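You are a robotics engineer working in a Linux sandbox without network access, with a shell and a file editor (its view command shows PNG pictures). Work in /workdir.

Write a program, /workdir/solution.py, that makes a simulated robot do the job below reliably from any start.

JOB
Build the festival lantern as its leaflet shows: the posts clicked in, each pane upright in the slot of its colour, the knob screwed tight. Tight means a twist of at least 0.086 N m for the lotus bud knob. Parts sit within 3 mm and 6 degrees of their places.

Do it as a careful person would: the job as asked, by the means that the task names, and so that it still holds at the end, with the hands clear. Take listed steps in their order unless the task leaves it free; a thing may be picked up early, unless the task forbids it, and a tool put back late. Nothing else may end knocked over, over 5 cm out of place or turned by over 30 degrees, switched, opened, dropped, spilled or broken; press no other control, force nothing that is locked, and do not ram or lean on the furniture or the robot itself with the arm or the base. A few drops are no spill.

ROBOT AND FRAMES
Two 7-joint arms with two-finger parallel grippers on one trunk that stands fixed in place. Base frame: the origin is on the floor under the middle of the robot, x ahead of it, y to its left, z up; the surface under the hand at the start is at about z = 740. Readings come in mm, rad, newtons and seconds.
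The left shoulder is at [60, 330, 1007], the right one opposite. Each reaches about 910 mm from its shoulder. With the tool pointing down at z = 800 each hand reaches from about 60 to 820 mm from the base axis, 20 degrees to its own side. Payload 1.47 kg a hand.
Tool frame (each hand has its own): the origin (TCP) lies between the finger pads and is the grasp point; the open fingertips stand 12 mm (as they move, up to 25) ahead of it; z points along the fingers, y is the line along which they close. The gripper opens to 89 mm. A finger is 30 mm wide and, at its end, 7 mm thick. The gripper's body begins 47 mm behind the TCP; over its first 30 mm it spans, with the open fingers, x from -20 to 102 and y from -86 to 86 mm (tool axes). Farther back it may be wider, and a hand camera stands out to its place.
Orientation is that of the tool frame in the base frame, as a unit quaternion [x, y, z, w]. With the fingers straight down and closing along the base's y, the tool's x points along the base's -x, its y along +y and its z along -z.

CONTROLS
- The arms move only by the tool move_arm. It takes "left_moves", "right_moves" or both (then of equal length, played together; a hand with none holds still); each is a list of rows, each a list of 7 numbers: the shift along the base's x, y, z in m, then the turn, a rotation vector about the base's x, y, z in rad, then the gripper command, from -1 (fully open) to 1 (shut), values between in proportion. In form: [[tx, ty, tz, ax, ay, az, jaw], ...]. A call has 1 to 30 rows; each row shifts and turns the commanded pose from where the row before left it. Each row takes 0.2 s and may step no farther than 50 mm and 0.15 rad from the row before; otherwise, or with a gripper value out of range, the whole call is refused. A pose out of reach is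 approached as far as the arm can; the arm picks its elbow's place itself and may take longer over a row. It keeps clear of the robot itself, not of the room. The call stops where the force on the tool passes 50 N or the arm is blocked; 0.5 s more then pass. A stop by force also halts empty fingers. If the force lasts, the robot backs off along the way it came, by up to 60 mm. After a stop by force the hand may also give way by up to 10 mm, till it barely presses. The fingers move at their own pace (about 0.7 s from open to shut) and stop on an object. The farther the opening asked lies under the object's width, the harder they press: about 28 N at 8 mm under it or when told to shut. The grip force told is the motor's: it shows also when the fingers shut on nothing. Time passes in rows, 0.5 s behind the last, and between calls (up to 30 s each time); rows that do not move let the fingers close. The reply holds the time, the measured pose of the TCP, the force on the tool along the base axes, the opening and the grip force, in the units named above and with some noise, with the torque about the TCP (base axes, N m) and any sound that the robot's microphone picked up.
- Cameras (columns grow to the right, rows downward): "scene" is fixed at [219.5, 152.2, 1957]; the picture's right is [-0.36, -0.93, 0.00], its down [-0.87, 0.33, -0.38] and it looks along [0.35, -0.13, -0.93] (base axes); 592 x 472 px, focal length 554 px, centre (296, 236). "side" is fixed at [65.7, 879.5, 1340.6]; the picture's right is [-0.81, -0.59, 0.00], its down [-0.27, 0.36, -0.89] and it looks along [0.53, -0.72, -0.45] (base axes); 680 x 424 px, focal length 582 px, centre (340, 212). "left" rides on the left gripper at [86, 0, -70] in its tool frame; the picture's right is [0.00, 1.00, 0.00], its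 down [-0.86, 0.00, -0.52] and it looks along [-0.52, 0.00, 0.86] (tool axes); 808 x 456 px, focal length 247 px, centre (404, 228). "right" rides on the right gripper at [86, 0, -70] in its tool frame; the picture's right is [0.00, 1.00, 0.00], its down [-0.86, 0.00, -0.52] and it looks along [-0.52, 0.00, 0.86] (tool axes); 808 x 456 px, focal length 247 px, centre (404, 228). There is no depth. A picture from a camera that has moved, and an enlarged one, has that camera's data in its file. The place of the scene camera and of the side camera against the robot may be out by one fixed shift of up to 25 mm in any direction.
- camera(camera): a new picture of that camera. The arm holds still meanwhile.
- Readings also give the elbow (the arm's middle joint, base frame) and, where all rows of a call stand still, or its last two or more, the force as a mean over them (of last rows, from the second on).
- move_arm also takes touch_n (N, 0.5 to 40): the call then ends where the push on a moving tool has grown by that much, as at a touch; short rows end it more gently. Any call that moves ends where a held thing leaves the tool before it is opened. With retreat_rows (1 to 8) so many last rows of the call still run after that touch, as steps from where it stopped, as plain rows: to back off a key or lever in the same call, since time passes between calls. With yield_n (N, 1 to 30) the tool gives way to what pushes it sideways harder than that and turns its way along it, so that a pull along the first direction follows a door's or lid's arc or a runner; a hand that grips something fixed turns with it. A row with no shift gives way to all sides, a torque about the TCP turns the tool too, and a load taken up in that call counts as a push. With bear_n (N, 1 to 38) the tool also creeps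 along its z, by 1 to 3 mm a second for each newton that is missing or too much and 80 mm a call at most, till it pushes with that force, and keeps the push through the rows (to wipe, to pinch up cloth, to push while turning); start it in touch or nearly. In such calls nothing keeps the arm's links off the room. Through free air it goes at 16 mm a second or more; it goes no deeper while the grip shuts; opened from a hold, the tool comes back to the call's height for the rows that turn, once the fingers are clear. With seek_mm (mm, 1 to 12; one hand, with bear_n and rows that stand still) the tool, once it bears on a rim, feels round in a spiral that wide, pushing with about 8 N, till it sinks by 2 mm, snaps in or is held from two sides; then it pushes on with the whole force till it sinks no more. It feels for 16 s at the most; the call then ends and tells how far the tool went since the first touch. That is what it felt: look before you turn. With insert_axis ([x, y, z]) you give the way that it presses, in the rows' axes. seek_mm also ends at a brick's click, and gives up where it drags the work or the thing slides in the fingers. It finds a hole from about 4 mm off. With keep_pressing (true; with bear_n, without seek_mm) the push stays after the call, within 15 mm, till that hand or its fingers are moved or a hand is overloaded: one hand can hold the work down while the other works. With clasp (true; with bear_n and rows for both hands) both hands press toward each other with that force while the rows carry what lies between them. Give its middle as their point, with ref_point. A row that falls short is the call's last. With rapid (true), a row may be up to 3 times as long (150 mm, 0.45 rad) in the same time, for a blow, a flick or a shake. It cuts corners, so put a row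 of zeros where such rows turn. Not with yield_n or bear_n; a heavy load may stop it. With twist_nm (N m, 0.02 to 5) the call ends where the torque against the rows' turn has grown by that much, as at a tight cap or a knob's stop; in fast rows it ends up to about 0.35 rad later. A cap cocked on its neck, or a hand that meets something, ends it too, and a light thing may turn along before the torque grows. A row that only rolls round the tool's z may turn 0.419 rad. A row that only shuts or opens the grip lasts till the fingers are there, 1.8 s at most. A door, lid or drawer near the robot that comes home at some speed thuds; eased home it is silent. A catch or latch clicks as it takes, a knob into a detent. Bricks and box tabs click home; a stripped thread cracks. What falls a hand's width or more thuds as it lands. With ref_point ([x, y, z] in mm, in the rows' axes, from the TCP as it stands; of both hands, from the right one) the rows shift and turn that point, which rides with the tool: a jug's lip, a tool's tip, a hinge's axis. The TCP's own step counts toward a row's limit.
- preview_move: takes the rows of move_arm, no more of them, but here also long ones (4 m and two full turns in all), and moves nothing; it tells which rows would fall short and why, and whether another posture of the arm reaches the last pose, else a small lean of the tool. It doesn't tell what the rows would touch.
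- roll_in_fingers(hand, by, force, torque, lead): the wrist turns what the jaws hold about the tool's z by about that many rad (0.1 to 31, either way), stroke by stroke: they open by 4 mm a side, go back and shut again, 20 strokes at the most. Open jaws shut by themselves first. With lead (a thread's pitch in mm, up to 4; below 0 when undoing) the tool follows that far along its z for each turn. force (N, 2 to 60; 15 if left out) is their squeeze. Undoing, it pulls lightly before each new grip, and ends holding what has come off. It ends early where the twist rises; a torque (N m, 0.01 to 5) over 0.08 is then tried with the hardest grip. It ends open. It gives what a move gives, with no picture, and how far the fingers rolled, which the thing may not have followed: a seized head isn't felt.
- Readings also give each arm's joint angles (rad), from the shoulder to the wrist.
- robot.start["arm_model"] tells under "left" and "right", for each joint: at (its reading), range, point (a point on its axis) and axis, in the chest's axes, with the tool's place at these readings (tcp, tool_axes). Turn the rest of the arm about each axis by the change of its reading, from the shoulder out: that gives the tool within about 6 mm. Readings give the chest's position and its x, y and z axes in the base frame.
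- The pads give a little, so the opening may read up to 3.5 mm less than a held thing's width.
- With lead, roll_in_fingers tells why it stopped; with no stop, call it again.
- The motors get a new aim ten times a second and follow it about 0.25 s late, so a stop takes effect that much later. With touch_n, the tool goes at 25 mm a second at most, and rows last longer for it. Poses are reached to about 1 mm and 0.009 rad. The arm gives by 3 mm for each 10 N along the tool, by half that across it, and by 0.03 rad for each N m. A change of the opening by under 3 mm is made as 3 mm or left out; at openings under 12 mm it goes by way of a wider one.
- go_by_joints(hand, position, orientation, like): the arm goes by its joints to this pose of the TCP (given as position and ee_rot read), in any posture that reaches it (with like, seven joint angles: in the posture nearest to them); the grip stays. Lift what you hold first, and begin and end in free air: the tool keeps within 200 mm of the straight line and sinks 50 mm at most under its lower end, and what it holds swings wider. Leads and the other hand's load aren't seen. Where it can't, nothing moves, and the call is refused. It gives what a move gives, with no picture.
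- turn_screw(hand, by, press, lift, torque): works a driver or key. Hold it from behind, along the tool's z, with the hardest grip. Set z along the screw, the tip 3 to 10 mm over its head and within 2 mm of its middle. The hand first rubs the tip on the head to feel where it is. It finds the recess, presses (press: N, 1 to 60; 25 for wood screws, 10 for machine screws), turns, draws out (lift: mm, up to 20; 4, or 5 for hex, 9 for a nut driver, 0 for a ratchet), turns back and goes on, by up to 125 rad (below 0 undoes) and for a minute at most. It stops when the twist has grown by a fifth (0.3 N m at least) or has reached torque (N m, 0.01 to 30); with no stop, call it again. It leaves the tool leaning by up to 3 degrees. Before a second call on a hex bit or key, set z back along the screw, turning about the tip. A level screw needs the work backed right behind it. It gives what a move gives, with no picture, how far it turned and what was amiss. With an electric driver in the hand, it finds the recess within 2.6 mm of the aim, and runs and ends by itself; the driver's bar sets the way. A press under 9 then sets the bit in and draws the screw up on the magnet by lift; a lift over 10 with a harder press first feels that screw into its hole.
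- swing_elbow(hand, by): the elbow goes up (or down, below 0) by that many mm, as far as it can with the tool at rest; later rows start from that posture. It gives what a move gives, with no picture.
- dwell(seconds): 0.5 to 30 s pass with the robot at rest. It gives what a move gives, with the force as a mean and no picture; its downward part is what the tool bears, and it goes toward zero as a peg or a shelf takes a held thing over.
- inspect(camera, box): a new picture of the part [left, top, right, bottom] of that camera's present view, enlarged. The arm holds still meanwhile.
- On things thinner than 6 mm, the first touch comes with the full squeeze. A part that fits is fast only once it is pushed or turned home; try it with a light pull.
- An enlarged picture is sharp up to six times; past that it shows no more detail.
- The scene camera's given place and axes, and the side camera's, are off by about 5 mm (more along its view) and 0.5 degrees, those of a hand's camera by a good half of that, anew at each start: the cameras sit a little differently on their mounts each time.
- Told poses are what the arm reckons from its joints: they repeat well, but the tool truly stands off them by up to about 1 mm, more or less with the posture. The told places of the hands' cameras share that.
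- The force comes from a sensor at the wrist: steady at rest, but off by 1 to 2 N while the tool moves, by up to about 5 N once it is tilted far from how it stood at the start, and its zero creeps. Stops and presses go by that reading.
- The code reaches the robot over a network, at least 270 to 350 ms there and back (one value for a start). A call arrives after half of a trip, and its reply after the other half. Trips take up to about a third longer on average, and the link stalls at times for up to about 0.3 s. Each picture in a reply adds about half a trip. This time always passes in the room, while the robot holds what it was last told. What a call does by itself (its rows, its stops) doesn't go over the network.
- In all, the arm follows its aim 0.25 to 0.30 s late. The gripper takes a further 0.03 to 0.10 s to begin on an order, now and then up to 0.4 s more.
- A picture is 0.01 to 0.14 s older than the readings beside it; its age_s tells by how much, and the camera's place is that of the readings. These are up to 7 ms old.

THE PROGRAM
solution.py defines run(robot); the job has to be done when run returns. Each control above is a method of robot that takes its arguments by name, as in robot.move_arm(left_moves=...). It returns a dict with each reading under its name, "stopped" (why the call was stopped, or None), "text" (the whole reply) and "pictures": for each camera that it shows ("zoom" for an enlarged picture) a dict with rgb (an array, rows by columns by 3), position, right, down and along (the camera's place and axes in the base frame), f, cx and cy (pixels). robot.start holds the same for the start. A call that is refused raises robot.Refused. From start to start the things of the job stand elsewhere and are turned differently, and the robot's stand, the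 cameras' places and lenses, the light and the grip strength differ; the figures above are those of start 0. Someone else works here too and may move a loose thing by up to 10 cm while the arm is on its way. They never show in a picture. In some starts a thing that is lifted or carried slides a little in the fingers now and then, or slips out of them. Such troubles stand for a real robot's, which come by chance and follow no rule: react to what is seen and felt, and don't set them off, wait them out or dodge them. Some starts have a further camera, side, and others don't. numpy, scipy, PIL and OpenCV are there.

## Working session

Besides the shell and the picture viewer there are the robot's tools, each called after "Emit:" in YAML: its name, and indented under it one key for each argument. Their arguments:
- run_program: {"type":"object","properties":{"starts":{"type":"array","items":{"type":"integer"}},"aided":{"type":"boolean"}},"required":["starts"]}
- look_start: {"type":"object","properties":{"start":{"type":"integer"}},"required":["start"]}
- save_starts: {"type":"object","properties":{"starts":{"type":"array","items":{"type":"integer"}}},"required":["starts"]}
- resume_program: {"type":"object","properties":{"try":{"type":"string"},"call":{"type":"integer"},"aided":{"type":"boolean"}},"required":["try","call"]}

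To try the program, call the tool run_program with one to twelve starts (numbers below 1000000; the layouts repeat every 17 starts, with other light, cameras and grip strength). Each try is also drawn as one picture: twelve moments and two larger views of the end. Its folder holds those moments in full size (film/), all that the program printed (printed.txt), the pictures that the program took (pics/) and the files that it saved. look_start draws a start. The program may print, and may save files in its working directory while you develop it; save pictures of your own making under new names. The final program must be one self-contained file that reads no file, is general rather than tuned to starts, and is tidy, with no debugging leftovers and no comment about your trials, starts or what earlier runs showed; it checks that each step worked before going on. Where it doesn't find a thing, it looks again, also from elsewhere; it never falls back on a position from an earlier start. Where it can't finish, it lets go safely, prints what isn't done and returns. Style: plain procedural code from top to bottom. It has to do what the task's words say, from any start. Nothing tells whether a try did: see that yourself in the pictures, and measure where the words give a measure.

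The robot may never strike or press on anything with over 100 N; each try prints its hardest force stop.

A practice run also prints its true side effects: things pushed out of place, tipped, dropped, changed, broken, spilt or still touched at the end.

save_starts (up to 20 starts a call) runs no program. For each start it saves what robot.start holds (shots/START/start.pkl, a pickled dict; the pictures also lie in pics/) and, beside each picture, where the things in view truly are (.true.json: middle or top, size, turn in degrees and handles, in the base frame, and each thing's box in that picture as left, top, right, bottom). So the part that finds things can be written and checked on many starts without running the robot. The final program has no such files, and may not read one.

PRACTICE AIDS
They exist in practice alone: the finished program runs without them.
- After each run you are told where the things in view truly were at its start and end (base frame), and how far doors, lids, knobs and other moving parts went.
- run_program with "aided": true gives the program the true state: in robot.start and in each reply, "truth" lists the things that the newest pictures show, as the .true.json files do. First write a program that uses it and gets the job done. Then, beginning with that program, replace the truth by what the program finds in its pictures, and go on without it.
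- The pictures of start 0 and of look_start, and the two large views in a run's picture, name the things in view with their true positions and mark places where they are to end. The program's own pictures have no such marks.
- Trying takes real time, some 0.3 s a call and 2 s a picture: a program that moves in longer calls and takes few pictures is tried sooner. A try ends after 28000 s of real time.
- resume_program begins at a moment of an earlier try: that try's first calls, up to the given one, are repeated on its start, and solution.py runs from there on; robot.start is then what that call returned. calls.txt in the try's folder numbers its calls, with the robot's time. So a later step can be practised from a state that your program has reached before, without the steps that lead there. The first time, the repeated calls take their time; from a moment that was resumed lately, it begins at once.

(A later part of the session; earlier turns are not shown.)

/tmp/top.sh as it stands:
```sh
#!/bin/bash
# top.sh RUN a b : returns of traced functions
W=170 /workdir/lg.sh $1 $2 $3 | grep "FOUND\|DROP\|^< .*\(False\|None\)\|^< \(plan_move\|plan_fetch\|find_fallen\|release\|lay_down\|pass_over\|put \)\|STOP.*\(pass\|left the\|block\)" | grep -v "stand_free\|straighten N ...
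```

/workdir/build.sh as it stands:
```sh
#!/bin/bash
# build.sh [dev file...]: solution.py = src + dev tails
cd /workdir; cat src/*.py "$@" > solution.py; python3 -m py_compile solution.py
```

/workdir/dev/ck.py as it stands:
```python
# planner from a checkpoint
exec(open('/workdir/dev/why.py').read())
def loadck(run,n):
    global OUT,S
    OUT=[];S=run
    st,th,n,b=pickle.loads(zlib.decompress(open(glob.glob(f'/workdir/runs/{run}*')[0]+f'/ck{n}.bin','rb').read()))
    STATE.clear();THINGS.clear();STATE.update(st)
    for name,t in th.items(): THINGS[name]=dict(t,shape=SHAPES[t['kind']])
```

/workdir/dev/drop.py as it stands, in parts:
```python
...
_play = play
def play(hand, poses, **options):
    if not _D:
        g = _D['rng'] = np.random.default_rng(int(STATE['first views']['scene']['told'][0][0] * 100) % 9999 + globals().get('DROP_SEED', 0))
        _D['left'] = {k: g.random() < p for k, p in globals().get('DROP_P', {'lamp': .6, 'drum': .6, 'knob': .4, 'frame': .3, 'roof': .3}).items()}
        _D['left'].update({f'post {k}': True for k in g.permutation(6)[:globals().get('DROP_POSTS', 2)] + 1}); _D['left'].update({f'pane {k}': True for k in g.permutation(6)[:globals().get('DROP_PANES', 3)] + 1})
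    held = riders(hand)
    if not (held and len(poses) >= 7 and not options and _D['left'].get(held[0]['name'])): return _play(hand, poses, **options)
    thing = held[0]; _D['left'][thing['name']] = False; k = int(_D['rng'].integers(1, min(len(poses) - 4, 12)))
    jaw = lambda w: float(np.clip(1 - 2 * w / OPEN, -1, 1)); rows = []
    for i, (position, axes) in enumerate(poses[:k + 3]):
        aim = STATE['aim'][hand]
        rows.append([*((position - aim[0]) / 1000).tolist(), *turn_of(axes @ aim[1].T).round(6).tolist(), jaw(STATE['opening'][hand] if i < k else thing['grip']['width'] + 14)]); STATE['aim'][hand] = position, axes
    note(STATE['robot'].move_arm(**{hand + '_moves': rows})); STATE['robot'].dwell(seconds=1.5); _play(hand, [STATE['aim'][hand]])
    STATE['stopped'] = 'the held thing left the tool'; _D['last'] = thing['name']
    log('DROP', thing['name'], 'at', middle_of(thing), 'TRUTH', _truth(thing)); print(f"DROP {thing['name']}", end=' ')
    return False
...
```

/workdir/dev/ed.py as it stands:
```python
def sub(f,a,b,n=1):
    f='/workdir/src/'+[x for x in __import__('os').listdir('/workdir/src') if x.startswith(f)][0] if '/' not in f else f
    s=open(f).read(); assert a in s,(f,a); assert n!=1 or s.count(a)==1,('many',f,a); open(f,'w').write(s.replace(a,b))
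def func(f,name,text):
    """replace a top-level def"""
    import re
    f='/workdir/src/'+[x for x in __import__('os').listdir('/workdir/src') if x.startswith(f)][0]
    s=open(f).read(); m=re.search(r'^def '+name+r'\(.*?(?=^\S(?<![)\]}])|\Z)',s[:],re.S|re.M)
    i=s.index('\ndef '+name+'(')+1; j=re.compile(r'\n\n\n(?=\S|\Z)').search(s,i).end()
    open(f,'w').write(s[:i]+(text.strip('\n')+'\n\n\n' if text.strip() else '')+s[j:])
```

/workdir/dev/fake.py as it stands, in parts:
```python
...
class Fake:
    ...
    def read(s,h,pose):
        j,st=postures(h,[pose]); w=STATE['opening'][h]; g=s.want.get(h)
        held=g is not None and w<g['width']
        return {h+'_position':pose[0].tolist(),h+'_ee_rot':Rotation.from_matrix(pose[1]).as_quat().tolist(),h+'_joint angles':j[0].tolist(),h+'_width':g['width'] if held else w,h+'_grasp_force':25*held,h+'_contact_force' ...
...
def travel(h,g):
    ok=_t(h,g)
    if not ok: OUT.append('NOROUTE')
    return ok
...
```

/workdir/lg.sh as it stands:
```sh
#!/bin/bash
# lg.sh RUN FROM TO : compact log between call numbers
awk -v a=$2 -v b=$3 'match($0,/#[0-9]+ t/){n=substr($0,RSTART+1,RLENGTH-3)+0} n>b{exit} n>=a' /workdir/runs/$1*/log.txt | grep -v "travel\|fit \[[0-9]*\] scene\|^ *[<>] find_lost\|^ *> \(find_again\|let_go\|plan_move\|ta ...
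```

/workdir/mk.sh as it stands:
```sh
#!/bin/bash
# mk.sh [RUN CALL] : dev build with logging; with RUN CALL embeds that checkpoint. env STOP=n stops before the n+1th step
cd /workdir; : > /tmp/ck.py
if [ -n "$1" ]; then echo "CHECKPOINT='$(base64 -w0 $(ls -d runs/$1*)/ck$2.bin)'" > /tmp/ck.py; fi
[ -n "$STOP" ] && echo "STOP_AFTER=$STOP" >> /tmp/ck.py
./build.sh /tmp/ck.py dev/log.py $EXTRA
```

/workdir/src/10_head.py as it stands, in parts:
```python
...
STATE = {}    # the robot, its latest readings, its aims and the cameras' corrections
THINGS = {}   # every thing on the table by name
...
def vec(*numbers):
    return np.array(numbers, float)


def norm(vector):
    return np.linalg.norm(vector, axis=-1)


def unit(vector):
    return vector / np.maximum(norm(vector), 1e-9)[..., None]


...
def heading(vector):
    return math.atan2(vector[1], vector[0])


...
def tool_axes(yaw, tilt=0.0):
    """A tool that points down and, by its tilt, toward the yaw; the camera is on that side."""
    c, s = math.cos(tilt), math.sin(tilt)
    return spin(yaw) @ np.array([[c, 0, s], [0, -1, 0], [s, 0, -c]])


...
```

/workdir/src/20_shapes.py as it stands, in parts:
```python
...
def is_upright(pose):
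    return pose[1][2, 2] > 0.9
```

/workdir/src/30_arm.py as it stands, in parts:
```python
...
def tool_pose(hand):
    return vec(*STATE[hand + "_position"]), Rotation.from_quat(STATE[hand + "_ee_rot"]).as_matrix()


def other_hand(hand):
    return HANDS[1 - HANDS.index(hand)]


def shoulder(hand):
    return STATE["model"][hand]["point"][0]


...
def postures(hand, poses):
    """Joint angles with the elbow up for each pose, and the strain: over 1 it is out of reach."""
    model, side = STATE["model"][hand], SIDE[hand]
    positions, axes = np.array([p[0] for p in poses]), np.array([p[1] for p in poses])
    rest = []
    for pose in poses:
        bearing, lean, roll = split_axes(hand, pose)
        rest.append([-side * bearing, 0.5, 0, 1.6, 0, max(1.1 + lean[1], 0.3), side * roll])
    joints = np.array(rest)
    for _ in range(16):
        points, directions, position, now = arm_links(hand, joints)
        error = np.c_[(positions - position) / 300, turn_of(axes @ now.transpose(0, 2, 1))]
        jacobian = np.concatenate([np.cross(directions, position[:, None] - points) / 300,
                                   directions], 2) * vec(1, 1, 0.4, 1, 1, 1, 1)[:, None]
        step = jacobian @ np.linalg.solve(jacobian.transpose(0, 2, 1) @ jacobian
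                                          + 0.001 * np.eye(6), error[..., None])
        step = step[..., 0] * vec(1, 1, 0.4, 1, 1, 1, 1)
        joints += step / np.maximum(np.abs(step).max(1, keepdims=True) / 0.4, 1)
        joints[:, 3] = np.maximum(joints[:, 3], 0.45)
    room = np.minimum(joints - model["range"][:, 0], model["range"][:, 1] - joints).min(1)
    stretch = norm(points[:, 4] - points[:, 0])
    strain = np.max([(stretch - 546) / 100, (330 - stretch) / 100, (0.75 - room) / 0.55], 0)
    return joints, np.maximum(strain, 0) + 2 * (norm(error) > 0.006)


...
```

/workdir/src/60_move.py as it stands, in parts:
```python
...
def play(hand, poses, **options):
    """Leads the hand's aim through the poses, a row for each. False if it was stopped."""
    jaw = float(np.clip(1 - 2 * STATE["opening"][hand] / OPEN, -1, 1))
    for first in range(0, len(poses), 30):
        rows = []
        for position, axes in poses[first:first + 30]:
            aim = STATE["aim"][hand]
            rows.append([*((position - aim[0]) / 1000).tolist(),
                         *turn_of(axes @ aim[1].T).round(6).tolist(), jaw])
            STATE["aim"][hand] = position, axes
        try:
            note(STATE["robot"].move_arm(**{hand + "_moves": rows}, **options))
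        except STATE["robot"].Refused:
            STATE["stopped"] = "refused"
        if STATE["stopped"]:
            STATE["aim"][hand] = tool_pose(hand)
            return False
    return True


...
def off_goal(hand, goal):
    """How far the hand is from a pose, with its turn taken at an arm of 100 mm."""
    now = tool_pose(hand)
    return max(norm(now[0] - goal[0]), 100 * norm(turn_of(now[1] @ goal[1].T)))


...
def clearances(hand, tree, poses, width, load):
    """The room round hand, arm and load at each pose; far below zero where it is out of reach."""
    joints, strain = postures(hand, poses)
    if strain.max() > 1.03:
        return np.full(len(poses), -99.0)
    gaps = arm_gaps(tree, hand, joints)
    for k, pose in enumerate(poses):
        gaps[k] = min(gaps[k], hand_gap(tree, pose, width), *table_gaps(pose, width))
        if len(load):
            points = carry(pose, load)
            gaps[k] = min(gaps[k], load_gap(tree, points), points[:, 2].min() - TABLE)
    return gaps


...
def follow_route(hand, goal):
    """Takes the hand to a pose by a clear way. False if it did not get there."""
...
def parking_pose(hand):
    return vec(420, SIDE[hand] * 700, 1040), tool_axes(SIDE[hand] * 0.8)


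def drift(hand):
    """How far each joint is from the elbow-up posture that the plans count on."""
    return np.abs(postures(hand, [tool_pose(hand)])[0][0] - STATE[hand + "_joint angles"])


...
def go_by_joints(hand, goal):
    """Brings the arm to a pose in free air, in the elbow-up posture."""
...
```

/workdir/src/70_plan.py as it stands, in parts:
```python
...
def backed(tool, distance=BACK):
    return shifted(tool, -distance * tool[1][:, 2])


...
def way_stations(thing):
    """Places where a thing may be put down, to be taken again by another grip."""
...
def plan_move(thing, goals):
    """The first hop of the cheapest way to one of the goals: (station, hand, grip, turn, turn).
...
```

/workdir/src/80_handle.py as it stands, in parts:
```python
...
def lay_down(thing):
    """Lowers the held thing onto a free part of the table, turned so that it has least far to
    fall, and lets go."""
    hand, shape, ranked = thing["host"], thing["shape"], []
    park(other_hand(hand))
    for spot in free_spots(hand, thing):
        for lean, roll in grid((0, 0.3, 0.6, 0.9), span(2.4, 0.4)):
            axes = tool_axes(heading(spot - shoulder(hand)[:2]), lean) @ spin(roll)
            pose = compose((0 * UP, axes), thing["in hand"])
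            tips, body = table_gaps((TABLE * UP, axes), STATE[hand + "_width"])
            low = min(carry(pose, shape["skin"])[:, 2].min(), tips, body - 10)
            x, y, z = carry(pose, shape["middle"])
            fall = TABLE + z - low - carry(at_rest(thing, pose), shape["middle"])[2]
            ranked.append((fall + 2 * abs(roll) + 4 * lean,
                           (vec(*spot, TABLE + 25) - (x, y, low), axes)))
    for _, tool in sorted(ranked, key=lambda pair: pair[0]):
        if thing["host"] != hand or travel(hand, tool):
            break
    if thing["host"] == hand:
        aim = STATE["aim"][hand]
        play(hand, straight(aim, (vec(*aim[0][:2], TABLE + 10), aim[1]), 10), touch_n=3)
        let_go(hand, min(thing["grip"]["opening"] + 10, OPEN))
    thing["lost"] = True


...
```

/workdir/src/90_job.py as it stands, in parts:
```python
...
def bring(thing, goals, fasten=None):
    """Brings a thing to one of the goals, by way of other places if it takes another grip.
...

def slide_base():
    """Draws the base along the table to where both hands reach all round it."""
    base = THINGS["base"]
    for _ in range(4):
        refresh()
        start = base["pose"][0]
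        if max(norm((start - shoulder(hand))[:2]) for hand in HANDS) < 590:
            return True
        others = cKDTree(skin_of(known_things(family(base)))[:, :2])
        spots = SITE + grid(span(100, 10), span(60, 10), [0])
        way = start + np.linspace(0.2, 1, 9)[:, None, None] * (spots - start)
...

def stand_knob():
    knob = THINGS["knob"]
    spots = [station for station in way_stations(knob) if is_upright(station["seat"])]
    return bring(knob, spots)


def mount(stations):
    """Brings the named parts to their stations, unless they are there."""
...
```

```bash
cd /workdir && cat > /tmp/e.py <<'EOF'
exec(open('/workdir/dev/ed.py').read())
sub('30','''    stretch = norm(points[:, 4] - points[:, 0])
    strain = np.max([(stretch - 546) / 100, (330 - stretch) / 100, (0.75 - room) / 0.55], 0)''','''    stretch, across = norm(points[:, 4] - points[:, 0]), norm(points[:, 4] - shoulder(other_hand(hand)))
    strain = np.max([(stretch - 546) / 100, (330 - stretch) / 100, (365 - across) / 100,
                     (0.75 - room) / 0.55], 0)''')
sub('60','''        if STATE["stopped"]:
            STATE["aim"][hand] = tool_pose(hand)
            return False
    return True
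''','''        if STATE["stopped"] or fell_short():
            STATE["aim"][hand] = tool_pose(hand)
            return False
    return True
''')
sub('60','''def play(hand, poses, **options):
    """Leads the hand's aim through the poses, a row for each. False if it was stopped."""''','''def fell_short():
    return "out of reach" in STATE["text"]


def play(hand, poses, **options):
    """Leads the hand's aim through the poses, a row for each. False if it did not get through."""''')
func('60','park','''def unwind(hand):
    """Takes an arm that is stuck, by its joints, to an easy posture high over where it is."""
    outward = (tool_pose(hand)[0] - shoulder(hand)) * (1, 1, 0)
    spot = shoulder(hand) + unit(outward) * np.clip(norm(outward), 400, 520)
    return go_by_joints(hand, (vec(*spot[:2], 1060), tool_axes(heading(outward))))


def park(hand):
    """Takes the hand out of the way of the other and of the cameras, and unwinds its arm."""
    goal = parking_pose(hand)
    if off_goal(hand, goal) > 10 and not follow_route(hand, goal):
        if STATE["stopped"]:
            return False
        stuck = fell_short() or postures(hand, [tool_pose(hand)])[1][0] > 1
        if stuck and norm(tool_pose(hand)[0] - goal[0]) >= 200 and unwind(hand):
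            follow_route(hand, goal)
    if norm(tool_pose(hand)[0] - goal[0]) < 200 and (drift(hand).max() > 0.4
                                                     or off_goal(hand, goal) > 10):
        go_by_joints(hand, goal)
    return off_goal(hand, goal) < 10
''')
EOF
python3 /tmp/e.py; ./build.sh; grep -n "def other_hand\|def shoulder" src/*.py; awk '/FOUND True pane 5 \[481/{f=1} f' runs/030_start16/log.txt | grep -v "scene" | sed 's/F \[[^]]*\] T \[[^]]*\]//; s/^ *//' | cut -c1-150 | head -24; grep -B12 "FOUND True pane 5 \[481" runs/030_start16/log.txt | grep "pane 5" | cut -c1-150 | tail -5
```

```text
src/30_arm.py:7:def other_hand(hand):
src/30_arm.py:11:def shoulder(hand):
FOUND True pane 5 [481.7 532.8 748.8] z [-80.6 -59.2   0. ] None askew True TRUTH ['hare pane [483.0, 535.0, 742.0] yaw -54.0 tilt 90']
> plan_move pane 5 [@base]
< plan_move [None left grip-90/59 3.14 3.14] 
> take pane 5 left grip-90/59 3.14
> grasp pane 5 left grip-90/59 3.14
> travel left [494.6 543.9 832.9]
< travel False 
< grasp False 
< take False 
> find_lost [base rack block]
< find_lost True 
> plan_move pane 5 [@base]
< plan_move [None left grip-90/59 3.14 3.14] 
> take pane 5 left grip-90/59 3.14
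> grasp pane 5 left grip-90/59 3.14
> travel left [480.9 533.8 832.9]
< travel False 
< grasp False 
< take False 
> find_lost [base rack block]
< find_lost True 
> plan_move pane 5 [@base]
< plan_move [None left grip-90/59 3.14 3.14] 
> take pane 5 left grip-90/59 3.14
  fit [1712, 1713] scene pane 5 [436.3 485.3 771.2] yaw 130.4 z [45.4 34.9] moved [ 0.6 -0.5  1.4] 1.9deg ev 0.65 0.75 634
  fit [1714, 1715] scene pane 5 [438.  496.1 752.8] yaw -53.9 z [46.2 33.9] moved [-0.2  1.2 -2. ] 7.5deg ev 0.80 0.68 517
  fit [1716, 1717] scene pane 5 [438.3 496.1 742.9] yaw -53.7 z [46.2 33.9] moved [0.3 0.1 0.4] 0.1deg ev 0.72 0.65 519
  fit [1718, 1719] scene pane 5 [534.6 566.4 754.3] yaw 126.3 z [-46.2 -33.9] moved [-0.2  0.2 -0.6] 3.9deg ev 0.65 0.68 540
 FOUND True pane 5 [481.7 532.8 748.8] z [-80.6 -59.2   0. ] None askew True TRUTH ['hare pane [483.0, 535.0, 742.0] yaw -54.0 tilt 90']
```

```bash
cd /workdir && W=165 ./lg.sh 030_start16 612 634 | grep -v "^fit" | sed 's/T \[[^]]*\]//' | head -42
```

```text
#612 t1506 l25 [621.2 18.5 836.5] F [0.3 -0.1 0.4]  w 21.6 0.2 
#613 t1508 l1 [622.2 18. 835.5] F [0.2 0. 0.5]  w 21.6 0.1 
< look_at True 
#615 t1509 l1 [620.4 13.9 833.5] F [0.5 -0.2 0.4]  w 21.6 0.0 
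#616 t1513 l2 T5 [611.1 -33.1 794.9] F [0.3 -0.1 0.4]  w 21.6 0.1 
#617 t1514 l1 T5 [611. -32.5 795.8] F [0.4 -0.2 0.5]  w 21.6 0.1 
#618 t1515 l1 [611.4 -32.4 796.9] F [1. -0.7 3.2]  w 5.1 26.1 
< grasp True 
> pick_up pane 5
#619 t1522 l4 T6 [610.4 -32.4 927.9] F [0.6 -0.1 0.1]  w 4.9 26.5 
< pick_up True 
< take True 
> lay_down pane 5
#620 t1530 l30 [558.1 428.5 913.9] F [0.2 0.2 0.2]  w 4.9 26.1 
#621 t1534 l16 [455. 557.6 827.7] F [0.1 0.5 0.4]  w 4.9 26.5 
#622 t1536 l8 T3 [455.5 558.3 801.1] F [-0.3 0.6 0.6]  w 5.1 26.4 STOP4 the force on the tool changed 
#623 t1538 l1 [454.8 557.9 801.2] F [0. 0.5 0.5]  w 32.1 0.2 
#624 t1539 l2 [409.5 535.7 841.5] F [-0.1 0.7 0.4]  w 32.1 0.0 
< lay_down None 
< fetch True (5s)
> find_fallen pane 5
> look_round [495.5 540.6 740. ]
< look_round [view:scene view:side] (37s)
< find_fallen True (45s)
FOUND True pane 5 [481.7 532.8 748.8] z [-80.6 -59.2 0. ] None askew True TRUTH ['hare pane [483.0, 535.0, 742.0] yaw -54.0 tilt 90']
< plan_move [None left grip-90/59 3.14 3.14] 
> grasp pane 5 left grip-90/59 3.14
< grasp False 
< take False 
< plan_move [None left grip-90/59 3.14 3.14] 
> grasp pane 5 left grip-90/59 3.14
< grasp False 
< take False 
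< plan_move [None left grip-90/59 3.14 3.14] 
> grasp pane 5 left grip-90/59 3.14
< grasp False (2s)
< take False (2s)
< plan_move [None left grip-90/59 3.14 3.14] 
> grasp pane 5 left grip-90/59 3.14
< grasp False 
< take False 
< plan_move [None left grip-90/59 3.14 3.14] 
```

```bash
cd /workdir && grep -n "clearances(" src/*.py && cat > /tmp/e.py <<'EOF'
exec(open('/workdir/dev/ed.py').read())
sub('60','''    """The room round hand, arm and load at each pose; far below zero where it is out of reach."""
    joints, strain = postures(hand, poses)
    if strain.max() > 1.03:''','''    """The room round hand, arm and load at each pose; far below zero where one is out of reach."""
    joints, strain = postures(hand, poses)
    if strain.max() > max(1.03, postures(hand, [tool_pose(hand)])[1][0] + 0.03):''')
sub('80','''    for _, tool in sorted(ranked, key=lambda pair: pair[0]):
        if thing["host"] != hand or travel(hand, tool):
            break''','''    for _, tool in sorted(ranked, key=lambda pair: pair[0]):
        easy = postures(hand, [tool, backed(tool)])[1].max() < 0.9
        if thing["host"] != hand or easy and travel(hand, tool):
            break''')
EOF
python3 /tmp/e.py; ./build.sh; export OMP_NUM_THREADS=1 OPENBLAS_NUM_THREADS=1; (timeout 570 python3 dev/fake.py 'range(0,9)' 1 > /tmp/a.txt 2>&1 &  timeout 570 python3 dev/fake.py 'range(9,17)' 1 > /tmp/b.txt 2>&1; wait); cat /tmp/a.txt /tmp/b.txt | sed 's/\(poL0 \)\{6\}/PO /; s/paR0 /p /g; s/frameL0 roofR0 knob.0//' | cut -c1-170
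```

```text
src/60_move.py:111:def clearances(hand, tree, poses, width, load):
src/60_move.py:152:    at_ends = [max(clearances(hand, tree, [pose], width, load)[0], 1) for pose in (start, goal)]
src/60_move.py:159:        share = (clearances(hand, tree, poses, width, load) / wanted).min()
0 26s sim552 OK [500. -10.] knobR60 lampL45 drumR50 baseL45 PO p p p paR20e p p paR20e p 
Traceback (most recent call last):
  File "/workdir/dev/fake.py", line 67, in <module>
    u=build(); print(S,f'{time.time()-t0:.0f}s sim{R.t:.0f}',u or 'OK',THINGS['base']['pose'][0][:2].round(),' '.join(OUT),flush=True)
  File "<string>", line 3020, in build
  File "<string>", line 2981, in stand_knob
  File "<string>", line 2938, in bring
  File "<string>", line 2910, in carry_on
  File "<string>", line 2500, in fetch
  File "<string>", line 2483, in take
  File "/workdir/dev/fake.py", line 56, in grasp
    OUT.append(f"{thing['name'].replace(' ','')[:5] if thing['kind'] not in('post','pane') else thing['kind'][:2]}{hand[0].upper()}{grip['tilt']}{'e' if grip['width']==59
                                                                                                                                    ~~~~^^^^^^^^
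KeyError: 'tilt'
9 30s sim504 OK [490. -20.] knobR60 lampR55 drumL20 baseL45 PO p p p p p p frameL0 roofR15 knobL0
10 27s sim553 OK [450.   0.] knobL90 knobL60 lampR35 drumL35 baseR-45 PO p p p p p p 
11 27s sim527 OK [510.  -0.] knobL60 lampR45 drumL50 baseL45 PO p p p paR20e p p p frameL0 roofR45 knobR0
12 29s sim525 OK [510.   0.] knobL60 lampL45 drumR35 baseL45 PO p p p paR20e p p paR15 
13 24s sim492 OK [510.   0.] knobL60 lampR45 drumL0 baseL45 PO p p p p p p frameL0 roofR15 knobR0
Traceback (most recent call last):
  File "/workdir/dev/fake.py", line 67, in <module>
    u=build(); print(S,f'{time.time()-t0:.0f}s sim{R.t:.0f}',u or 'OK',THINGS['base']['pose'][0][:2].round(),' '.join(OUT),flush=True)
  File "<string>", line 3020, in build
  File "<string>", line 2981, in stand_knob
  File "<string>", line 2938, in bring
  File "<string>", line 2910, in carry_on
  File "<string>", line 2500, in fetch
  File "<string>", line 2483, in take
  File "/workdir/dev/fake.py", line 56, in grasp
    OUT.append(f"{thing['name'].replace(' ','')[:5] if thing['kind'] not in('post','pane') else thing['kind'][:2]}{hand[0].upper()}{grip['tilt']}{'e' if grip['width']==59
                                                                                                                                    ~~~~^^^^^^^^
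KeyError: 'tilt'
```

```bash
cd /workdir && grep -c "> fetch\|> shove" runs/029*/log.txt | tr '\n' ' '; /tmp/top.sh 029_start35 38 73; sed -i "s/{grip\['tilt'\]}/{grip.get('tilt','F')}/" dev/fake.py; cat > /tmp/e.py <<'EOF'
exec(open('/workdir/dev/ed.py').read())
func('90','stand_knob','''def stand_knob():
    """Stands the knob up while there is room round it, if a grip can get at it yet."""
    knob = THINGS["knob"]
    spots = [station for station in way_stations(knob) if is_upright(station["seat"])]
    if not is_upright(knob["pose"]) and plan_move(knob, spots):
        bring(knob, spots)
''')
sub('90','''    slide_base()
    sockets''','''    slide_base()
    stand_knob()
    sockets''')
EOF
python3 /tmp/e.py; ./build.sh; export OMP_NUM_THREADS=1 OPENBLAS_NUM_THREADS=1; (timeout 570 python3 dev/fake.py 'range(1,9)' 1 > /tmp/a.txt 2>&1 &  timeout 570 python3 dev/fake.py '[14,15,16,1,3,6,14]' 2 > /tmp/b.txt 2>&1; wait); cat /tmp/a.txt /tmp/b.txt | sed 's/\(poL0 \)\{6\}/PO /; s/paR0 /p /g; s/frameL0 roofR0 knob.0//' | cut -c1-170
```

```text
runs/029_start34/log.txt:0 runs/029_start35/log.txt:0 runs/029_start36/log.txt:0 runs/029_start37/log.txt:0 runs/029_start38/log.txt:0 runs/029_start39/log.txt:0 runs/029_start40/log.txt:0 runs/029_start41/log.txt:0 runs/029_start42/log.txt:0 put True ;release True ;plan_move [@None right grip-30/26 3 1] ;put True ;release True ;plan_move [@base right grip45/30 0 0] ;

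1 32s sim585 OK [450. -60.] lampR45 drumR35 baseL45 PO p p p paR20e p p p frameL0 roofR0 knobL105 knobR60 knobL0
2 28s sim471 OK [527.  -4.] knobL60 lampL45 drumR30 PO p p p paR15 p p 
3 23s sim505 OK [480. -40.] knobL60 lampR35 drumR35 baseL45 PO p p p p p p 
4 23s sim540 OK [500. -10.] knobR60 lampL45 drumR0 baseL45 PO p p p paR20e p p paR30 frameL0 roofR30 knobL0
5 28s sim558 OK [480. -40.] knobL-75 knobL60 lampR35 drumR20 baseL45 PO p p p paR20e p p p 
6 29s sim540 OK [490.  20.] knobL105 knobL60 lampR45 drumR20 baseR45 PO p p p p p p 
7 29s sim550 OK [510.   0.] knobR-30 lampL45 drumR45 baseR45 poL0 poL0 poL0 poL0 poL0 poL15 poL0 p p p paR20e p p p 
8 25s sim535 OK [520.  -6.] knobL60 lampR45 drumR35 poL0 poL0 poL0 poL0 poL45 poL0 poL30 poL0 p p p p p p frameL0 roofR15 knobR0
14 30s sim574 OK [510.   0.] lampR45 drumR20 baseL45 knobL105 knobR60 PO p paR15 p paR20e p p paR15 
15 26s sim523 OK [510.  -0.] knobL90 knobR-30 lampL45 drumL20 baseL45 PO p p p p p p 
16 24s sim538 OK [490.  20.] knobL60 lampL45 drumL50 baseL45 PO p p p paR20e p p paR15 
1 29s sim585 OK [450. -60.] lampR45 drumR35 baseL45 PO p p p paR20e p p p frameL0 roofR0 knobL105 knobR60 knobL0
3 29s sim538 OK [480. -40.] knobL120 knobR60 lampR35 drumR35 baseL45 PO p p p p p p 
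6 28s sim541 OK [490.  20.] knobL105 knobL60 lampR45 drumR20 baseR45 PO p p p p p p 
14 30s sim574 OK [510.   0.] lampR45 drumR20 baseL45 knobL105 knobR60 PO p paR15 p paR20e p p paR15 
```

```bash
cd /workdir && cat > /tmp/seed.py <<'EOF'
DROP_SEED=4
DROP_POSTS=2
DROP_PANES=3
DROP_P={'lamp':.3,'drum':.2,'knob':.5,'frame':.5,'roof':.4}
EOF
EXTRA="/tmp/seed.py dev/drop.py" ./mk.sh; cp /tmp/top.sh dev/top.sh; rm -rf runs/028*/pics
```

```text
(no output)
```

Emit:
run_program:
  starts: [1,3,5,8,10,11,13,14]
  aided: true

```text
start 1: the program ran to its end; ended at 1790 s after 762 calls; force stops 0; side effects: none; picture: runs/031_start1/film.png
truly, at the start (base frame, mm): lantern base middle [612.0, -111.0, 756.0], turned -78.0 degrees; lantern lamp middle [783.0, -28.0, 790.0], turned 53.0 degrees; shadow drum middle [887.0, -209.0, 768.0], turned 171.0 degrees; carp pane middle [664.0, -299.0, 805.0], turned -91.0 degrees; star pane middle [769.0, -300.0, 805.0], turned -91.0 degrees; lotus pane middle [594.0, -298.0, 805.0], turned -91.0 degrees; moon pane middle [699.0, -300.0, 805.0], turned -91.0 degrees; hare pane middle [629.0, -299.0, 805.0], turned -91.0 degrees; drum pane middle [734.0, -300.0, 805.0], turned -91.0 degrees; top frame middle [616.0, 284.0, 772.0], turned -106.0 degrees; lantern roof middle [674.0, -514.0, 762.0], turned 21.0 degrees; lantern post middle [593.0, 101.0, 813.0], turned -95.0 degrees; lantern post middle [633.0, 98.0, 813.0], turned -95.0 degrees; lantern post middle [673.0, 95.0, 813.0], turned -95.0 degrees; lantern post middle [590.0, 62.0, 813.0], turned -95.0 degrees; lantern post middle [629.0, 58.0, 813.0], turned -95.0 degrees
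truly, at the end (base frame, mm): lantern base middle [463.0, -65.0, 756.0], turned -81.0 degrees; lantern lamp middle [463.0, -65.0, 808.0], turned 34.0 degrees; shadow drum middle [463.0, -66.0, 822.0], turned -180.0 degrees; carp pane middle [664.0, -299.0, 805.0], turned -91.0 degrees; star pane middle [769.0, -301.0, 805.0], turned -91.0 degrees; lotus pane middle [507.0, -118.0, 817.0], turned -141.0 degrees; moon pane middle [531.0, -54.0, 817.0], turned -80.0 degrees; hare pane middle [488.0, -1.0, 817.0], turned 160.0 degrees; drum pane middle [739.0, -300.0, 805.0], turned -91.0 degrees; top frame middle [616.0, 284.0, 772.0], turned -106.0 degrees; lantern roof middle [674.0, -514.0, 762.0], turned 21.0 degrees; lantern post middle [538.0, -93.0, 826.0], turned 111.0 degrees; lantern post middle [525.0, -14.0, 826.0], turned -85.0 degrees; lantern post middle [450.0, 14.0, 826.0], turned -73.0 degrees; lantern post middle [476.0, -144.0, 826.0], turned -95.0 degrees; lantern post middle [401.0, -116.0, 826.0], turned 100.0 degrees
stand_knob FAILED #42-76 94s; DROP drum  drum ok #108-189 214s; stand_knob FAILED #201-201 0s; DROP post 2  post 2 ok #201-283 216s; DROP post 3  post 3 ok #362-445 217s; DROP pane 3 set_pane pane 3 ok #552-698 436s;  pane 1 FAILED #746-756 0s; set_pane pane 1 FAILED #746-756 0s; Not done: the yellow pane, and what follows.
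cpu 465s calls 762 time 1790

start 3: the program ran to its end; ended at 2782 s after 1222 calls; force stops 0; side effects: none; picture: runs/031_start3/film.png
truly, at the start (base frame, mm): lantern base middle [620.0, -61.0, 756.0], turned 8.0 degrees; lantern lamp middle [856.0, -230.0, 790.0], turned 134.0 degrees; shadow drum middle [877.0, -326.0, 768.0], turned -79.0 degrees; carp pane middle [627.0, -233.0, 805.0], turned -93.0 degrees; star pane middle [731.0, -238.0, 805.0], turned -93.0 degrees; lotus pane middle [557.0, -230.0, 805.0], turned -93.0 degrees; moon pane middle [662.0, -234.0, 805.0], turned -93.0 degrees; hare pane middle [592.0, -231.0, 805.0], turned -93.0 degrees; drum pane middle [697.0, -236.0, 805.0], turned -93.0 degrees; top frame middle [646.0, 317.0, 772.0], turned -65.0 degrees; lantern roof middle [633.0, -424.0, 762.0], turned -14.0 degrees; lantern post middle [566.0, 158.0, 813.0], turned -91.0 degrees; lantern post middle [606.0, 157.0, 813.0], turned -91.0 degrees; lantern post middle [646.0, 156.0, 813.0], turned -91.0 degrees; lantern post middle [565.0, 118.0, 813.0], turned -91.0 degrees; lantern post middle [605.0, 117.0, 813.0], turned -91.0 degrees
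truly, at the end (base frame, mm): lantern base middle [486.0, -47.0, 756.0], turned 7.0 degrees; lantern lamp middle [487.0, -47.0, 808.0], turned 112.0 degrees; shadow drum middle [486.0, -47.0, 822.0], turned -72.0 degrees; carp pane middle [494.0, -115.0, 817.0], turned -173.0 degrees; star pane middle [550.0, -74.0, 817.0], turned -112.0 degrees; lotus pane middle [547.0, -1.0, 817.0], turned -53.0 degrees; moon pane middle [477.0, 22.0, 817.0], turned -172.0 degrees; hare pane middle [422.0, -20.0, 817.0], turned -112.0 degrees; drum pane middle [432.0, -89.0, 817.0], turned 127.0 degrees; top frame middle [486.0, -47.0, 914.0], turned -112.0 degrees; lantern roof middle [487.0, -46.0, 914.0], turned 7.0 degrees; lantern post middle [535.0, -110.0, 826.0], turned -94.0 degrees; lantern post middle [455.0, -120.0, 826.0], turned 133.0 degrees; lantern post middle [407.0, -57.0, 826.0], turned -85.0 degrees; lantern post middle [566.0, -36.0, 826.0], turned -42.0 degrees; lantern post middle [517.0, 27.0, 826.0], turned -114.0 degrees
DROP knob stand_knob FAILED #38-106 207s; stand_knob FAILED #187-187 0s; DROP post 1  post 1 ok #231-325 217s; DROP post 4  post 4 ok #325-420 234s; DROP pane 4 set_pane pane 4 ok #572-700 331s; DROP pane 1 DROP pane 3 panes_stand FAILED #1203-1222 58s; leans [0.4, 0.1, 0.5, 0.1, 1.0, 0.3]
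Not done: setting upright a pane that has tipped under the roof, and what follows.
cpu 588s calls 1222 time 2782

start 5: the program ran to its end; ended at 2497 s after 1094 calls; force stops 0; side effects: none; picture: runs/031_start5/film.png
truly, at the start (base frame, mm): lantern base middle [663.0, -66.0, 756.0], turned -92.0 degrees; lantern lamp middle [509.0, 8.0, 790.0], turned 125.0 degrees; shadow drum middle [435.0, -8.0, 768.0], turned -173.0 degrees; carp pane middle [673.0, -240.0, 805.0], turned -90.0 degrees; star pane middle [778.0, -240.0, 805.0], turned -90.0 degrees; lotus pane middle [603.0, -240.0, 805.0], turned -90.0 degrees; moon pane middle [708.0, -240.0, 805.0], turned -90.0 degrees; hare pane middle [638.0, -240.0, 805.0], turned -90.0 degrees; drum pane middle [743.0, -240.0, 805.0], turned -90.0 degrees; top frame middle [586.0, 295.0, 772.0], turned 8.0 degrees; lantern roof middle [707.0, -480.0, 762.0], turned -57.0 degrees; lantern post middle [618.0, 136.0, 813.0], turned -99.0 degrees; lantern post middle [657.0, 130.0, 813.0], turned -99.0 degrees; lantern post middle [697.0, 123.0, 813.0], turned -99.0 degrees; lantern post middle [612.0, 96.0, 813.0], turned -99.0 degrees; lantern post middle [651.0, 90.0, 813.0], turned -99.0 degrees
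truly, at the end (base frame, mm): lantern base middle [489.0, -46.0, 756.0], turned -96.0 degrees; lantern lamp middle [490.0, -47.0, 808.0], turned 96.0 degrees; shadow drum middle [489.0, -47.0, 822.0], turned 175.0 degrees; carp pane middle [420.0, -38.0, 817.0], turned -95.0 degrees; star pane middle [448.0, -103.0, 817.0], turned 144.0 degrees; lotus pane middle [517.0, -109.0, 817.0], turned -156.0 degrees; moon pane middle [558.0, -54.0, 817.0], turned 84.0 degrees; hare pane middle [531.0, 9.0, 817.0], turned 144.0 degrees; drum pane middle [461.0, 17.0, 817.0], turned -155.0 degrees; top frame middle [489.0, -46.0, 914.0], turned -35.0 degrees; lantern roof middle [489.0, -47.0, 914.0], turned -36.0 degrees; lantern post middle [554.0, -93.0, 826.0], turned -155.0 degrees; lantern post middle [562.0, -14.0, 826.0], turned -96.0 degrees; lantern post middle [497.0, 33.0, 826.0], turned -77.0 degrees; lantern post middle [481.0, -126.0, 826.0], turned -127.0 degrees; lantern post middle [416.0, -79.0, 826.0], turned 134.0 degrees
DROP knob stand_knob FAILED #37-119 274s; stand_knob FAILED #199-199 0s; DROP post 2  post 2 ok #199-283 216s; DROP post 3  post 3 ok #363-468 257s; DROP pane 3 DROP pane 4 DROP pane 2 leans [1.0, 0.2, 0.0, 0.4, 0.1, 0.3]
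The lantern is built.
cpu 521s calls 1094 time 2496

start 8: the program ran to its end; ended at 3032 s after 1270 calls; force stops 0; side effects: none; picture: runs/031_start8/film.png
truly, at the start (base frame, mm): lantern base middle [520.0, -6.0, 756.0], turned 91.0 degrees; lantern lamp middle [564.0, 185.0, 790.0], turned 84.0 degrees; shadow drum middle [835.0, -47.0, 768.0], turned -59.0 degrees; carp pane middle [633.0, -184.0, 805.0], turned -86.0 degrees; star pane middle [738.0, -177.0, 805.0], turned -86.0 degrees; lotus pane middle [563.0, -188.0, 805.0], turned -86.0 degrees; moon pane middle [668.0, -182.0, 805.0], turned -86.0 degrees; hare pane middle [598.0, -186.0, 805.0], turned -86.0 degrees; drum pane middle [703.0, -179.0, 805.0], turned -86.0 degrees; top frame middle [712.0, 349.0, 772.0], turned -86.0 degrees; lantern roof middle [754.0, -395.0, 762.0], turned 27.0 degrees; lantern post middle [704.0, 194.0, 813.0], turned -115.0 degrees; lantern post middle [740.0, 177.0, 813.0], turned -115.0 degrees; lantern post middle [776.0, 159.0, 813.0], turned -115.0 degrees; lantern post middle [687.0, 158.0, 813.0], turned -115.0 degrees; lantern post middle [723.0, 141.0, 813.0], turned -115.0 degrees
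truly, at the end (base frame, mm): lantern base middle [520.0, -6.0, 756.0], turned 91.0 degrees; lantern lamp middle [521.0, -7.0, 808.0], turned 65.0 degrees; shadow drum middle [521.0, -7.0, 822.0], turned 50.0 degrees; carp pane middle [590.0, -6.0, 817.0], turned 91.0 degrees; star pane middle [555.0, 54.0, 817.0], turned 151.0 degrees; lotus pane middle [486.0, 54.0, 817.0], turned -149.0 degrees; moon pane middle [451.0, -7.0, 817.0], turned 90.0 degrees; hare pane middle [487.0, -67.0, 817.0], turned 150.0 degrees; drum pane middle [556.0, -65.0, 817.0], turned -149.0 degrees; top frame middle [520.0, -6.0, 914.0], turned -149.0 degrees; lantern roof middle [520.0, -6.0, 914.0], turned 91.0 degrees; lantern post middle [521.0, -86.0, 826.0], turned 176.0 degrees; lantern post middle [451.0, -47.0, 826.0], turned -147.0 degrees; lantern post middle [451.0, 33.0, 826.0], turned -135.0 degrees; lantern post middle [590.0, -46.0, 826.0], turned -178.0 degrees; lantern post middle [589.0, 34.0, 826.0], turned -180.0 degrees
stand_knob FAILED #37-51 38s; DROP drum  drum ok #87-160 196s; stand_knob FAILED #161-161 0s; DROP post 2  post 2 ok #204-293 211s; DROP post 4  post 4 ok #332-396 156s; DROP pane 4 set_pane pane 4 ok #567-779 671s; DROP pane 1 DROP pane 3 DROP frame  frame ok #1079-1152 186s; leans [1.7, 0.7, 0.5, 0.1, 0.1, 1.1]
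The lantern is built.
cpu 932s calls 1270 time 3032

start 10: the program ran to its end; ended at 3083 s after 1322 calls; force stops 0; side effects: none; picture: runs/031_start10/film.png
truly, at the start (base frame, mm): lantern base middle [665.0, -5.0, 756.0], turned 177.0 degrees; lantern lamp middle [866.0, -84.0, 790.0], turned -45.0 degrees; shadow drum middle [836.0, 60.0, 768.0], turned 105.0 degrees; carp pane middle [636.0, -167.0, 805.0], turned -96.0 degrees; star pane middle [740.0, -178.0, 805.0], turned -96.0 degrees; lotus pane middle [567.0, -159.0, 805.0], turned -96.0 degrees; moon pane middle [671.0, -170.0, 805.0], turned -96.0 degrees; hare pane middle [601.0, -163.0, 805.0], turned -96.0 degrees; drum pane middle [706.0, -174.0, 805.0], turned -96.0 degrees; top frame middle [672.0, 392.0, 772.0], turned 22.0 degrees; lantern roof middle [585.0, -373.0, 762.0], turned -47.0 degrees; lantern post middle [550.0, 204.0, 813.0], turned -95.0 degrees; lantern post middle [590.0, 200.0, 813.0], turned -95.0 degrees; lantern post middle [629.0, 197.0, 813.0], turned -95.0 degrees; lantern post middle [546.0, 164.0, 813.0], turned -95.0 degrees; lantern post middle [586.0, 161.0, 813.0], turned -95.0 degrees
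truly, at the end (base frame, mm): lantern base middle [470.0, 1.0, 756.0], turned -178.0 degrees; shadow drum middle [471.0, 1.0, 822.0], turned 156.0 degrees; carp pane middle [469.0, 70.0, 817.0], turned -179.0 degrees; star pane middle [409.0, 33.0, 817.0], turned -119.0 degrees; lotus pane middle [411.0, -35.0, 817.0], turned -58.0 degrees; moon pane middle [473.0, -69.0, 817.0], turned -178.0 degrees; hare pane middle [531.0, -32.0, 817.0], turned -118.0 degrees; top frame middle [470.0, 1.0, 914.0], turned 2.0 degrees; lantern roof middle [471.0, 1.0, 914.0], turned 1.0 degrees; lantern post middle [512.0, -67.0, 826.0], turned -96.0 degrees; lantern post middle [432.0, -69.0, 826.0], turned -98.0 degrees; lantern post middle [390.0, -1.0, 826.0], turned -75.0 degrees; lantern post middle [550.0, 3.0, 826.0], turned -152.0 degrees; lantern post middle [508.0, 71.0, 826.0], turned -115.0 degrees; lantern post middle [428.0, 69.0, 826.0], turned -104.0 degrees; lotus bud knob middle [470.0, 1.0, 956.0], turned 72.0 degrees
stand_knob FAILED #47-115 207s; DROP drum  drum ok #152-233 206s; stand_knob FAILED #250-250 0s; DROP post 1  post 1 ok #301-432 379s; DROP post 3  post 3 ok #468-561 230s; DROP pane 3 set_pane pane 3 ok #671-778 291s; DROP pane 4 DROP pane 2 DROP roof  roof ok #1156-1225 173s; leans [1.1, 0.1, 0.4, 0.6, 0.2, 0.2]
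The lantern is built.
cpu 733s calls 1322 time 3083

start 11: the program ran to its end; ended at 3024 s after 1285 calls; force stops 0; side effects: none; picture: runs/031_start11/film.png
truly, at the start (base frame, mm): lantern base middle [662.0, -20.0, 756.0], turned -8.0 degrees; lantern lamp middle [911.0, -120.0, 790.0], turned 43.0 degrees; shadow drum middle [856.0, 19.0, 768.0], turned 179.0 degrees; carp pane middle [670.0, -231.0, 805.0], turned -92.0 degrees; star pane middle [775.0, -233.0, 805.0], turned -92.0 degrees; lotus pane middle [600.0, -229.0, 805.0], turned -92.0 degrees; moon pane middle [705.0, -231.0, 805.0], turned -92.0 degrees; hare pane middle [635.0, -230.0, 805.0], turned -92.0 degrees; drum pane middle [740.0, -232.0, 805.0], turned -92.0 degrees; top frame middle [587.0, 479.0, 772.0], turned 135.0 degrees; lantern roof middle [863.0, -407.0, 762.0], turned 165.0 degrees; lantern post middle [657.0, 244.0, 813.0], turned -98.0 degrees; lantern post middle [696.0, 239.0, 813.0], turned -98.0 degrees; lantern post middle [736.0, 233.0, 813.0], turned -98.0 degrees; lantern post middle [652.0, 204.0, 813.0], turned -98.0 degrees; lantern post middle [691.0, 199.0, 813.0], turned -98.0 degrees
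truly, at the end (base frame, mm): lantern base middle [523.0, -3.0, 756.0], turned -10.0 degrees; shadow drum middle [523.0, -4.0, 822.0], turned 132.0 degrees; carp pane middle [511.0, -71.0, 817.0], turned -11.0 degrees; star pane middle [575.0, -48.0, 817.0], turned 49.0 degrees; lotus pane middle [588.0, 20.0, 817.0], turned 110.0 degrees; moon pane middle [536.0, 66.0, 817.0], turned 170.0 degrees; hare pane middle [470.0, 43.0, 817.0], turned -131.0 degrees; drum pane middle [458.0, -27.0, 817.0], turned -70.0 degrees; top frame middle [523.0, -3.0, 914.0], turned 50.0 degrees; lantern roof middle [522.0, -4.0, 914.0], turned -130.0 degrees; lantern post middle [601.0, -17.0, 826.0], turned -75.0 degrees; lantern post middle [575.0, 58.0, 826.0], turned -86.0 degrees; lantern post middle [496.0, 73.0, 826.0], turned -169.0 degrees; lantern post middle [549.0, -78.0, 826.0], turned -129.0 degrees; lantern post middle [471.0, -64.0, 826.0], turned -123.0 degrees; lantern post middle [444.0, 12.0, 826.0], turned -123.0 degrees
DROP knob stand_knob FAILED #37-90 161s; stand_knob FAILED #172-172 0s; DROP post 2  post 2 ok #172-258 214s; DROP post 4  post 4 ok #299-389 208s; DROP pane 1 set_pane pane 1 ok #597-737 355s; DROP pane 6 set_pane pane 6 ok #737-873 366s; DROP pane 3 set_pane pane 3 ok #873-989 261s; DROP frame  frame ok #1057-1169 315s; leans [0.2, 0.3, 0.8, 0.1, 0.4, 0.1]
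The lantern is built.
cpu 720s calls 1285 time 3024

start 13: the program ran to its end; ended at 2530 s after 1124 calls; force stops 0; side effects: none; picture: runs/031_start13/film.png
truly, at the start (base frame, mm): lantern base middle [615.0, 32.0, 756.0], turned -98.0 degrees; lantern lamp middle [772.0, 49.0, 790.0], turned 96.0 degrees; shadow drum middle [695.0, 319.0, 768.0], turned 74.0 degrees; carp pane middle [630.0, -192.0, 805.0], turned -91.0 degrees; star pane middle [735.0, -194.0, 805.0], turned -91.0 degrees; lotus pane middle [560.0, -190.0, 805.0], turned -91.0 degrees; moon pane middle [665.0, -193.0, 805.0], turned -91.0 degrees; hare pane middle [595.0, -191.0, 805.0], turned -91.0 degrees; drum pane middle [700.0, -194.0, 805.0], turned -91.0 degrees; top frame middle [630.0, 512.0, 772.0], turned -88.0 degrees; lantern roof middle [759.0, -370.0, 762.0], turned 160.0 degrees; lantern post middle [527.0, 233.0, 813.0], turned -89.0 degrees; lantern post middle [567.0, 234.0, 813.0], turned -89.0 degrees; lantern post middle [607.0, 234.0, 813.0], turned -89.0 degrees; lantern post middle [527.0, 193.0, 813.0], turned -89.0 degrees; lantern post middle [567.0, 194.0, 813.0], turned -89.0 degrees
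truly, at the end (base frame, mm): lantern base middle [513.0, -2.0, 756.0], turned -98.0 degrees; lantern lamp middle [512.0, -2.0, 808.0], turned 99.0 degrees; shadow drum middle [512.0, -2.0, 822.0], turned 49.0 degrees; carp pane middle [444.0, 8.0, 817.0], turned -97.0 degrees; star pane middle [470.0, -56.0, 817.0], turned -37.0 degrees; lotus pane middle [540.0, -66.0, 817.0], turned -158.0 degrees; moon pane middle [582.0, -12.0, 817.0], turned -98.0 degrees; hare pane middle [555.0, 53.0, 817.0], turned 143.0 degrees; drum pane middle [488.0, 63.0, 817.0], turned -158.0 degrees; top frame middle [513.0, -2.0, 914.0], turned -157.0 degrees; lantern roof middle [513.0, -3.0, 914.0], turned -157.0 degrees; lantern post middle [576.0, -51.0, 826.0], turned -91.0 degrees; lantern post middle [502.0, -81.0, 826.0], turned -90.0 degrees; lantern post middle [439.0, -32.0, 826.0], turned 80.0 degrees; lantern post middle [587.0, 28.0, 826.0], turned -102.0 degrees; lantern post middle [524.0, 77.0, 826.0], turned 90.0 degrees
stand_knob FAILED #43-59 42s; stand_knob FAILED #147-147 0s; DROP post 3  post 3 ok #258-341 211s; DROP post 6  post 6 ok #341-431 210s; DROP pane 2 set_pane pane 2 ok #467-587 307s; DROP pane 6 set_pane pane 6 ok #666-791 274s; DROP pane 5 DROP frame  frame ok #958-1023 162s; leans [0.5, 1.0, 0.6, 0.7, 0.9, 0.1]
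The lantern is built.
cpu 518s calls 1124 time 2530

start 14: the program ran to its end; ended at 2816 s after 1227 calls; force stops 0; side effects: none; picture: runs/031_start14/film.png
truly, at the start (base frame, mm): lantern base middle [671.0, 50.0, 756.0], turned -95.0 degrees; lantern lamp middle [500.0, 223.0, 790.0], turned -8.0 degrees; shadow drum middle [458.0, 93.0, 768.0], turned -29.0 degrees; carp pane middle [708.0, -158.0, 805.0], turned -102.0 degrees; star pane middle [810.0, -180.0, 805.0], turned -102.0 degrees; lotus pane middle [639.0, -144.0, 805.0], turned -102.0 degrees; moon pane middle [742.0, -166.0, 805.0], turned -102.0 degrees; hare pane middle [673.0, -151.0, 805.0], turned -102.0 degrees; drum pane middle [776.0, -173.0, 805.0], turned -102.0 degrees; top frame middle [651.0, 404.0, 772.0], turned 143.0 degrees; lantern roof middle [643.0, -374.0, 762.0], turned 9.0 degrees; lantern post middle [563.0, 243.0, 813.0], turned -86.0 degrees; lantern post middle [603.0, 246.0, 813.0], turned -86.0 degrees; lantern post middle [643.0, 248.0, 813.0], turned -86.0 degrees; lantern post middle [565.0, 203.0, 813.0], turned -86.0 degrees; lantern post middle [605.0, 206.0, 813.0], turned -86.0 degrees
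truly, at the end (base frame, mm): lantern base middle [514.0, -4.0, 756.0], turned -95.0 degrees; lantern lamp middle [513.0, -4.0, 808.0], turned -32.0 degrees; shadow drum middle [513.0, -4.0, 822.0], turned -55.0 degrees; carp pane middle [445.0, 3.0, 817.0], turned 85.0 degrees; star pane middle [474.0, -60.0, 817.0], turned 144.0 degrees; lotus pane middle [543.0, -67.0, 817.0], turned -156.0 degrees; moon pane middle [583.0, -11.0, 817.0], turned -95.0 degrees; hare pane middle [554.0, 52.0, 817.0], turned 144.0 degrees; drum pane middle [486.0, 60.0, 817.0], turned -155.0 degrees; top frame middle [514.0, -4.0, 914.0], turned 85.0 degrees; lantern roof middle [515.0, -4.0, 914.0], turned 25.0 degrees; lantern post middle [579.0, -50.0, 826.0], turned -4.0 degrees; lantern post middle [587.0, 29.0, 826.0], turned 4.0 degrees; lantern post middle [521.0, 76.0, 826.0], turned -65.0 degrees; lantern post middle [506.0, -84.0, 826.0], turned -118.0 degrees; lantern post middle [441.0, -37.0, 826.0], turned -122.0 degrees
stand_knob FAILED #42-71 79s; stand_knob FAILED #157-157 0s; DROP post 2  post 2 ok #157-234 196s; DROP post 4  post 4 ok #270-374 288s; DROP pane 1 DROP pane 4 set_pane pane 4 ok #773-928 407s; DROP pane 2 leans [0.4, 0.2, 0.6, 1.7, 0.2, 0.3]
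The lantern is built.
cpu 565s calls 1227 time 2816
```

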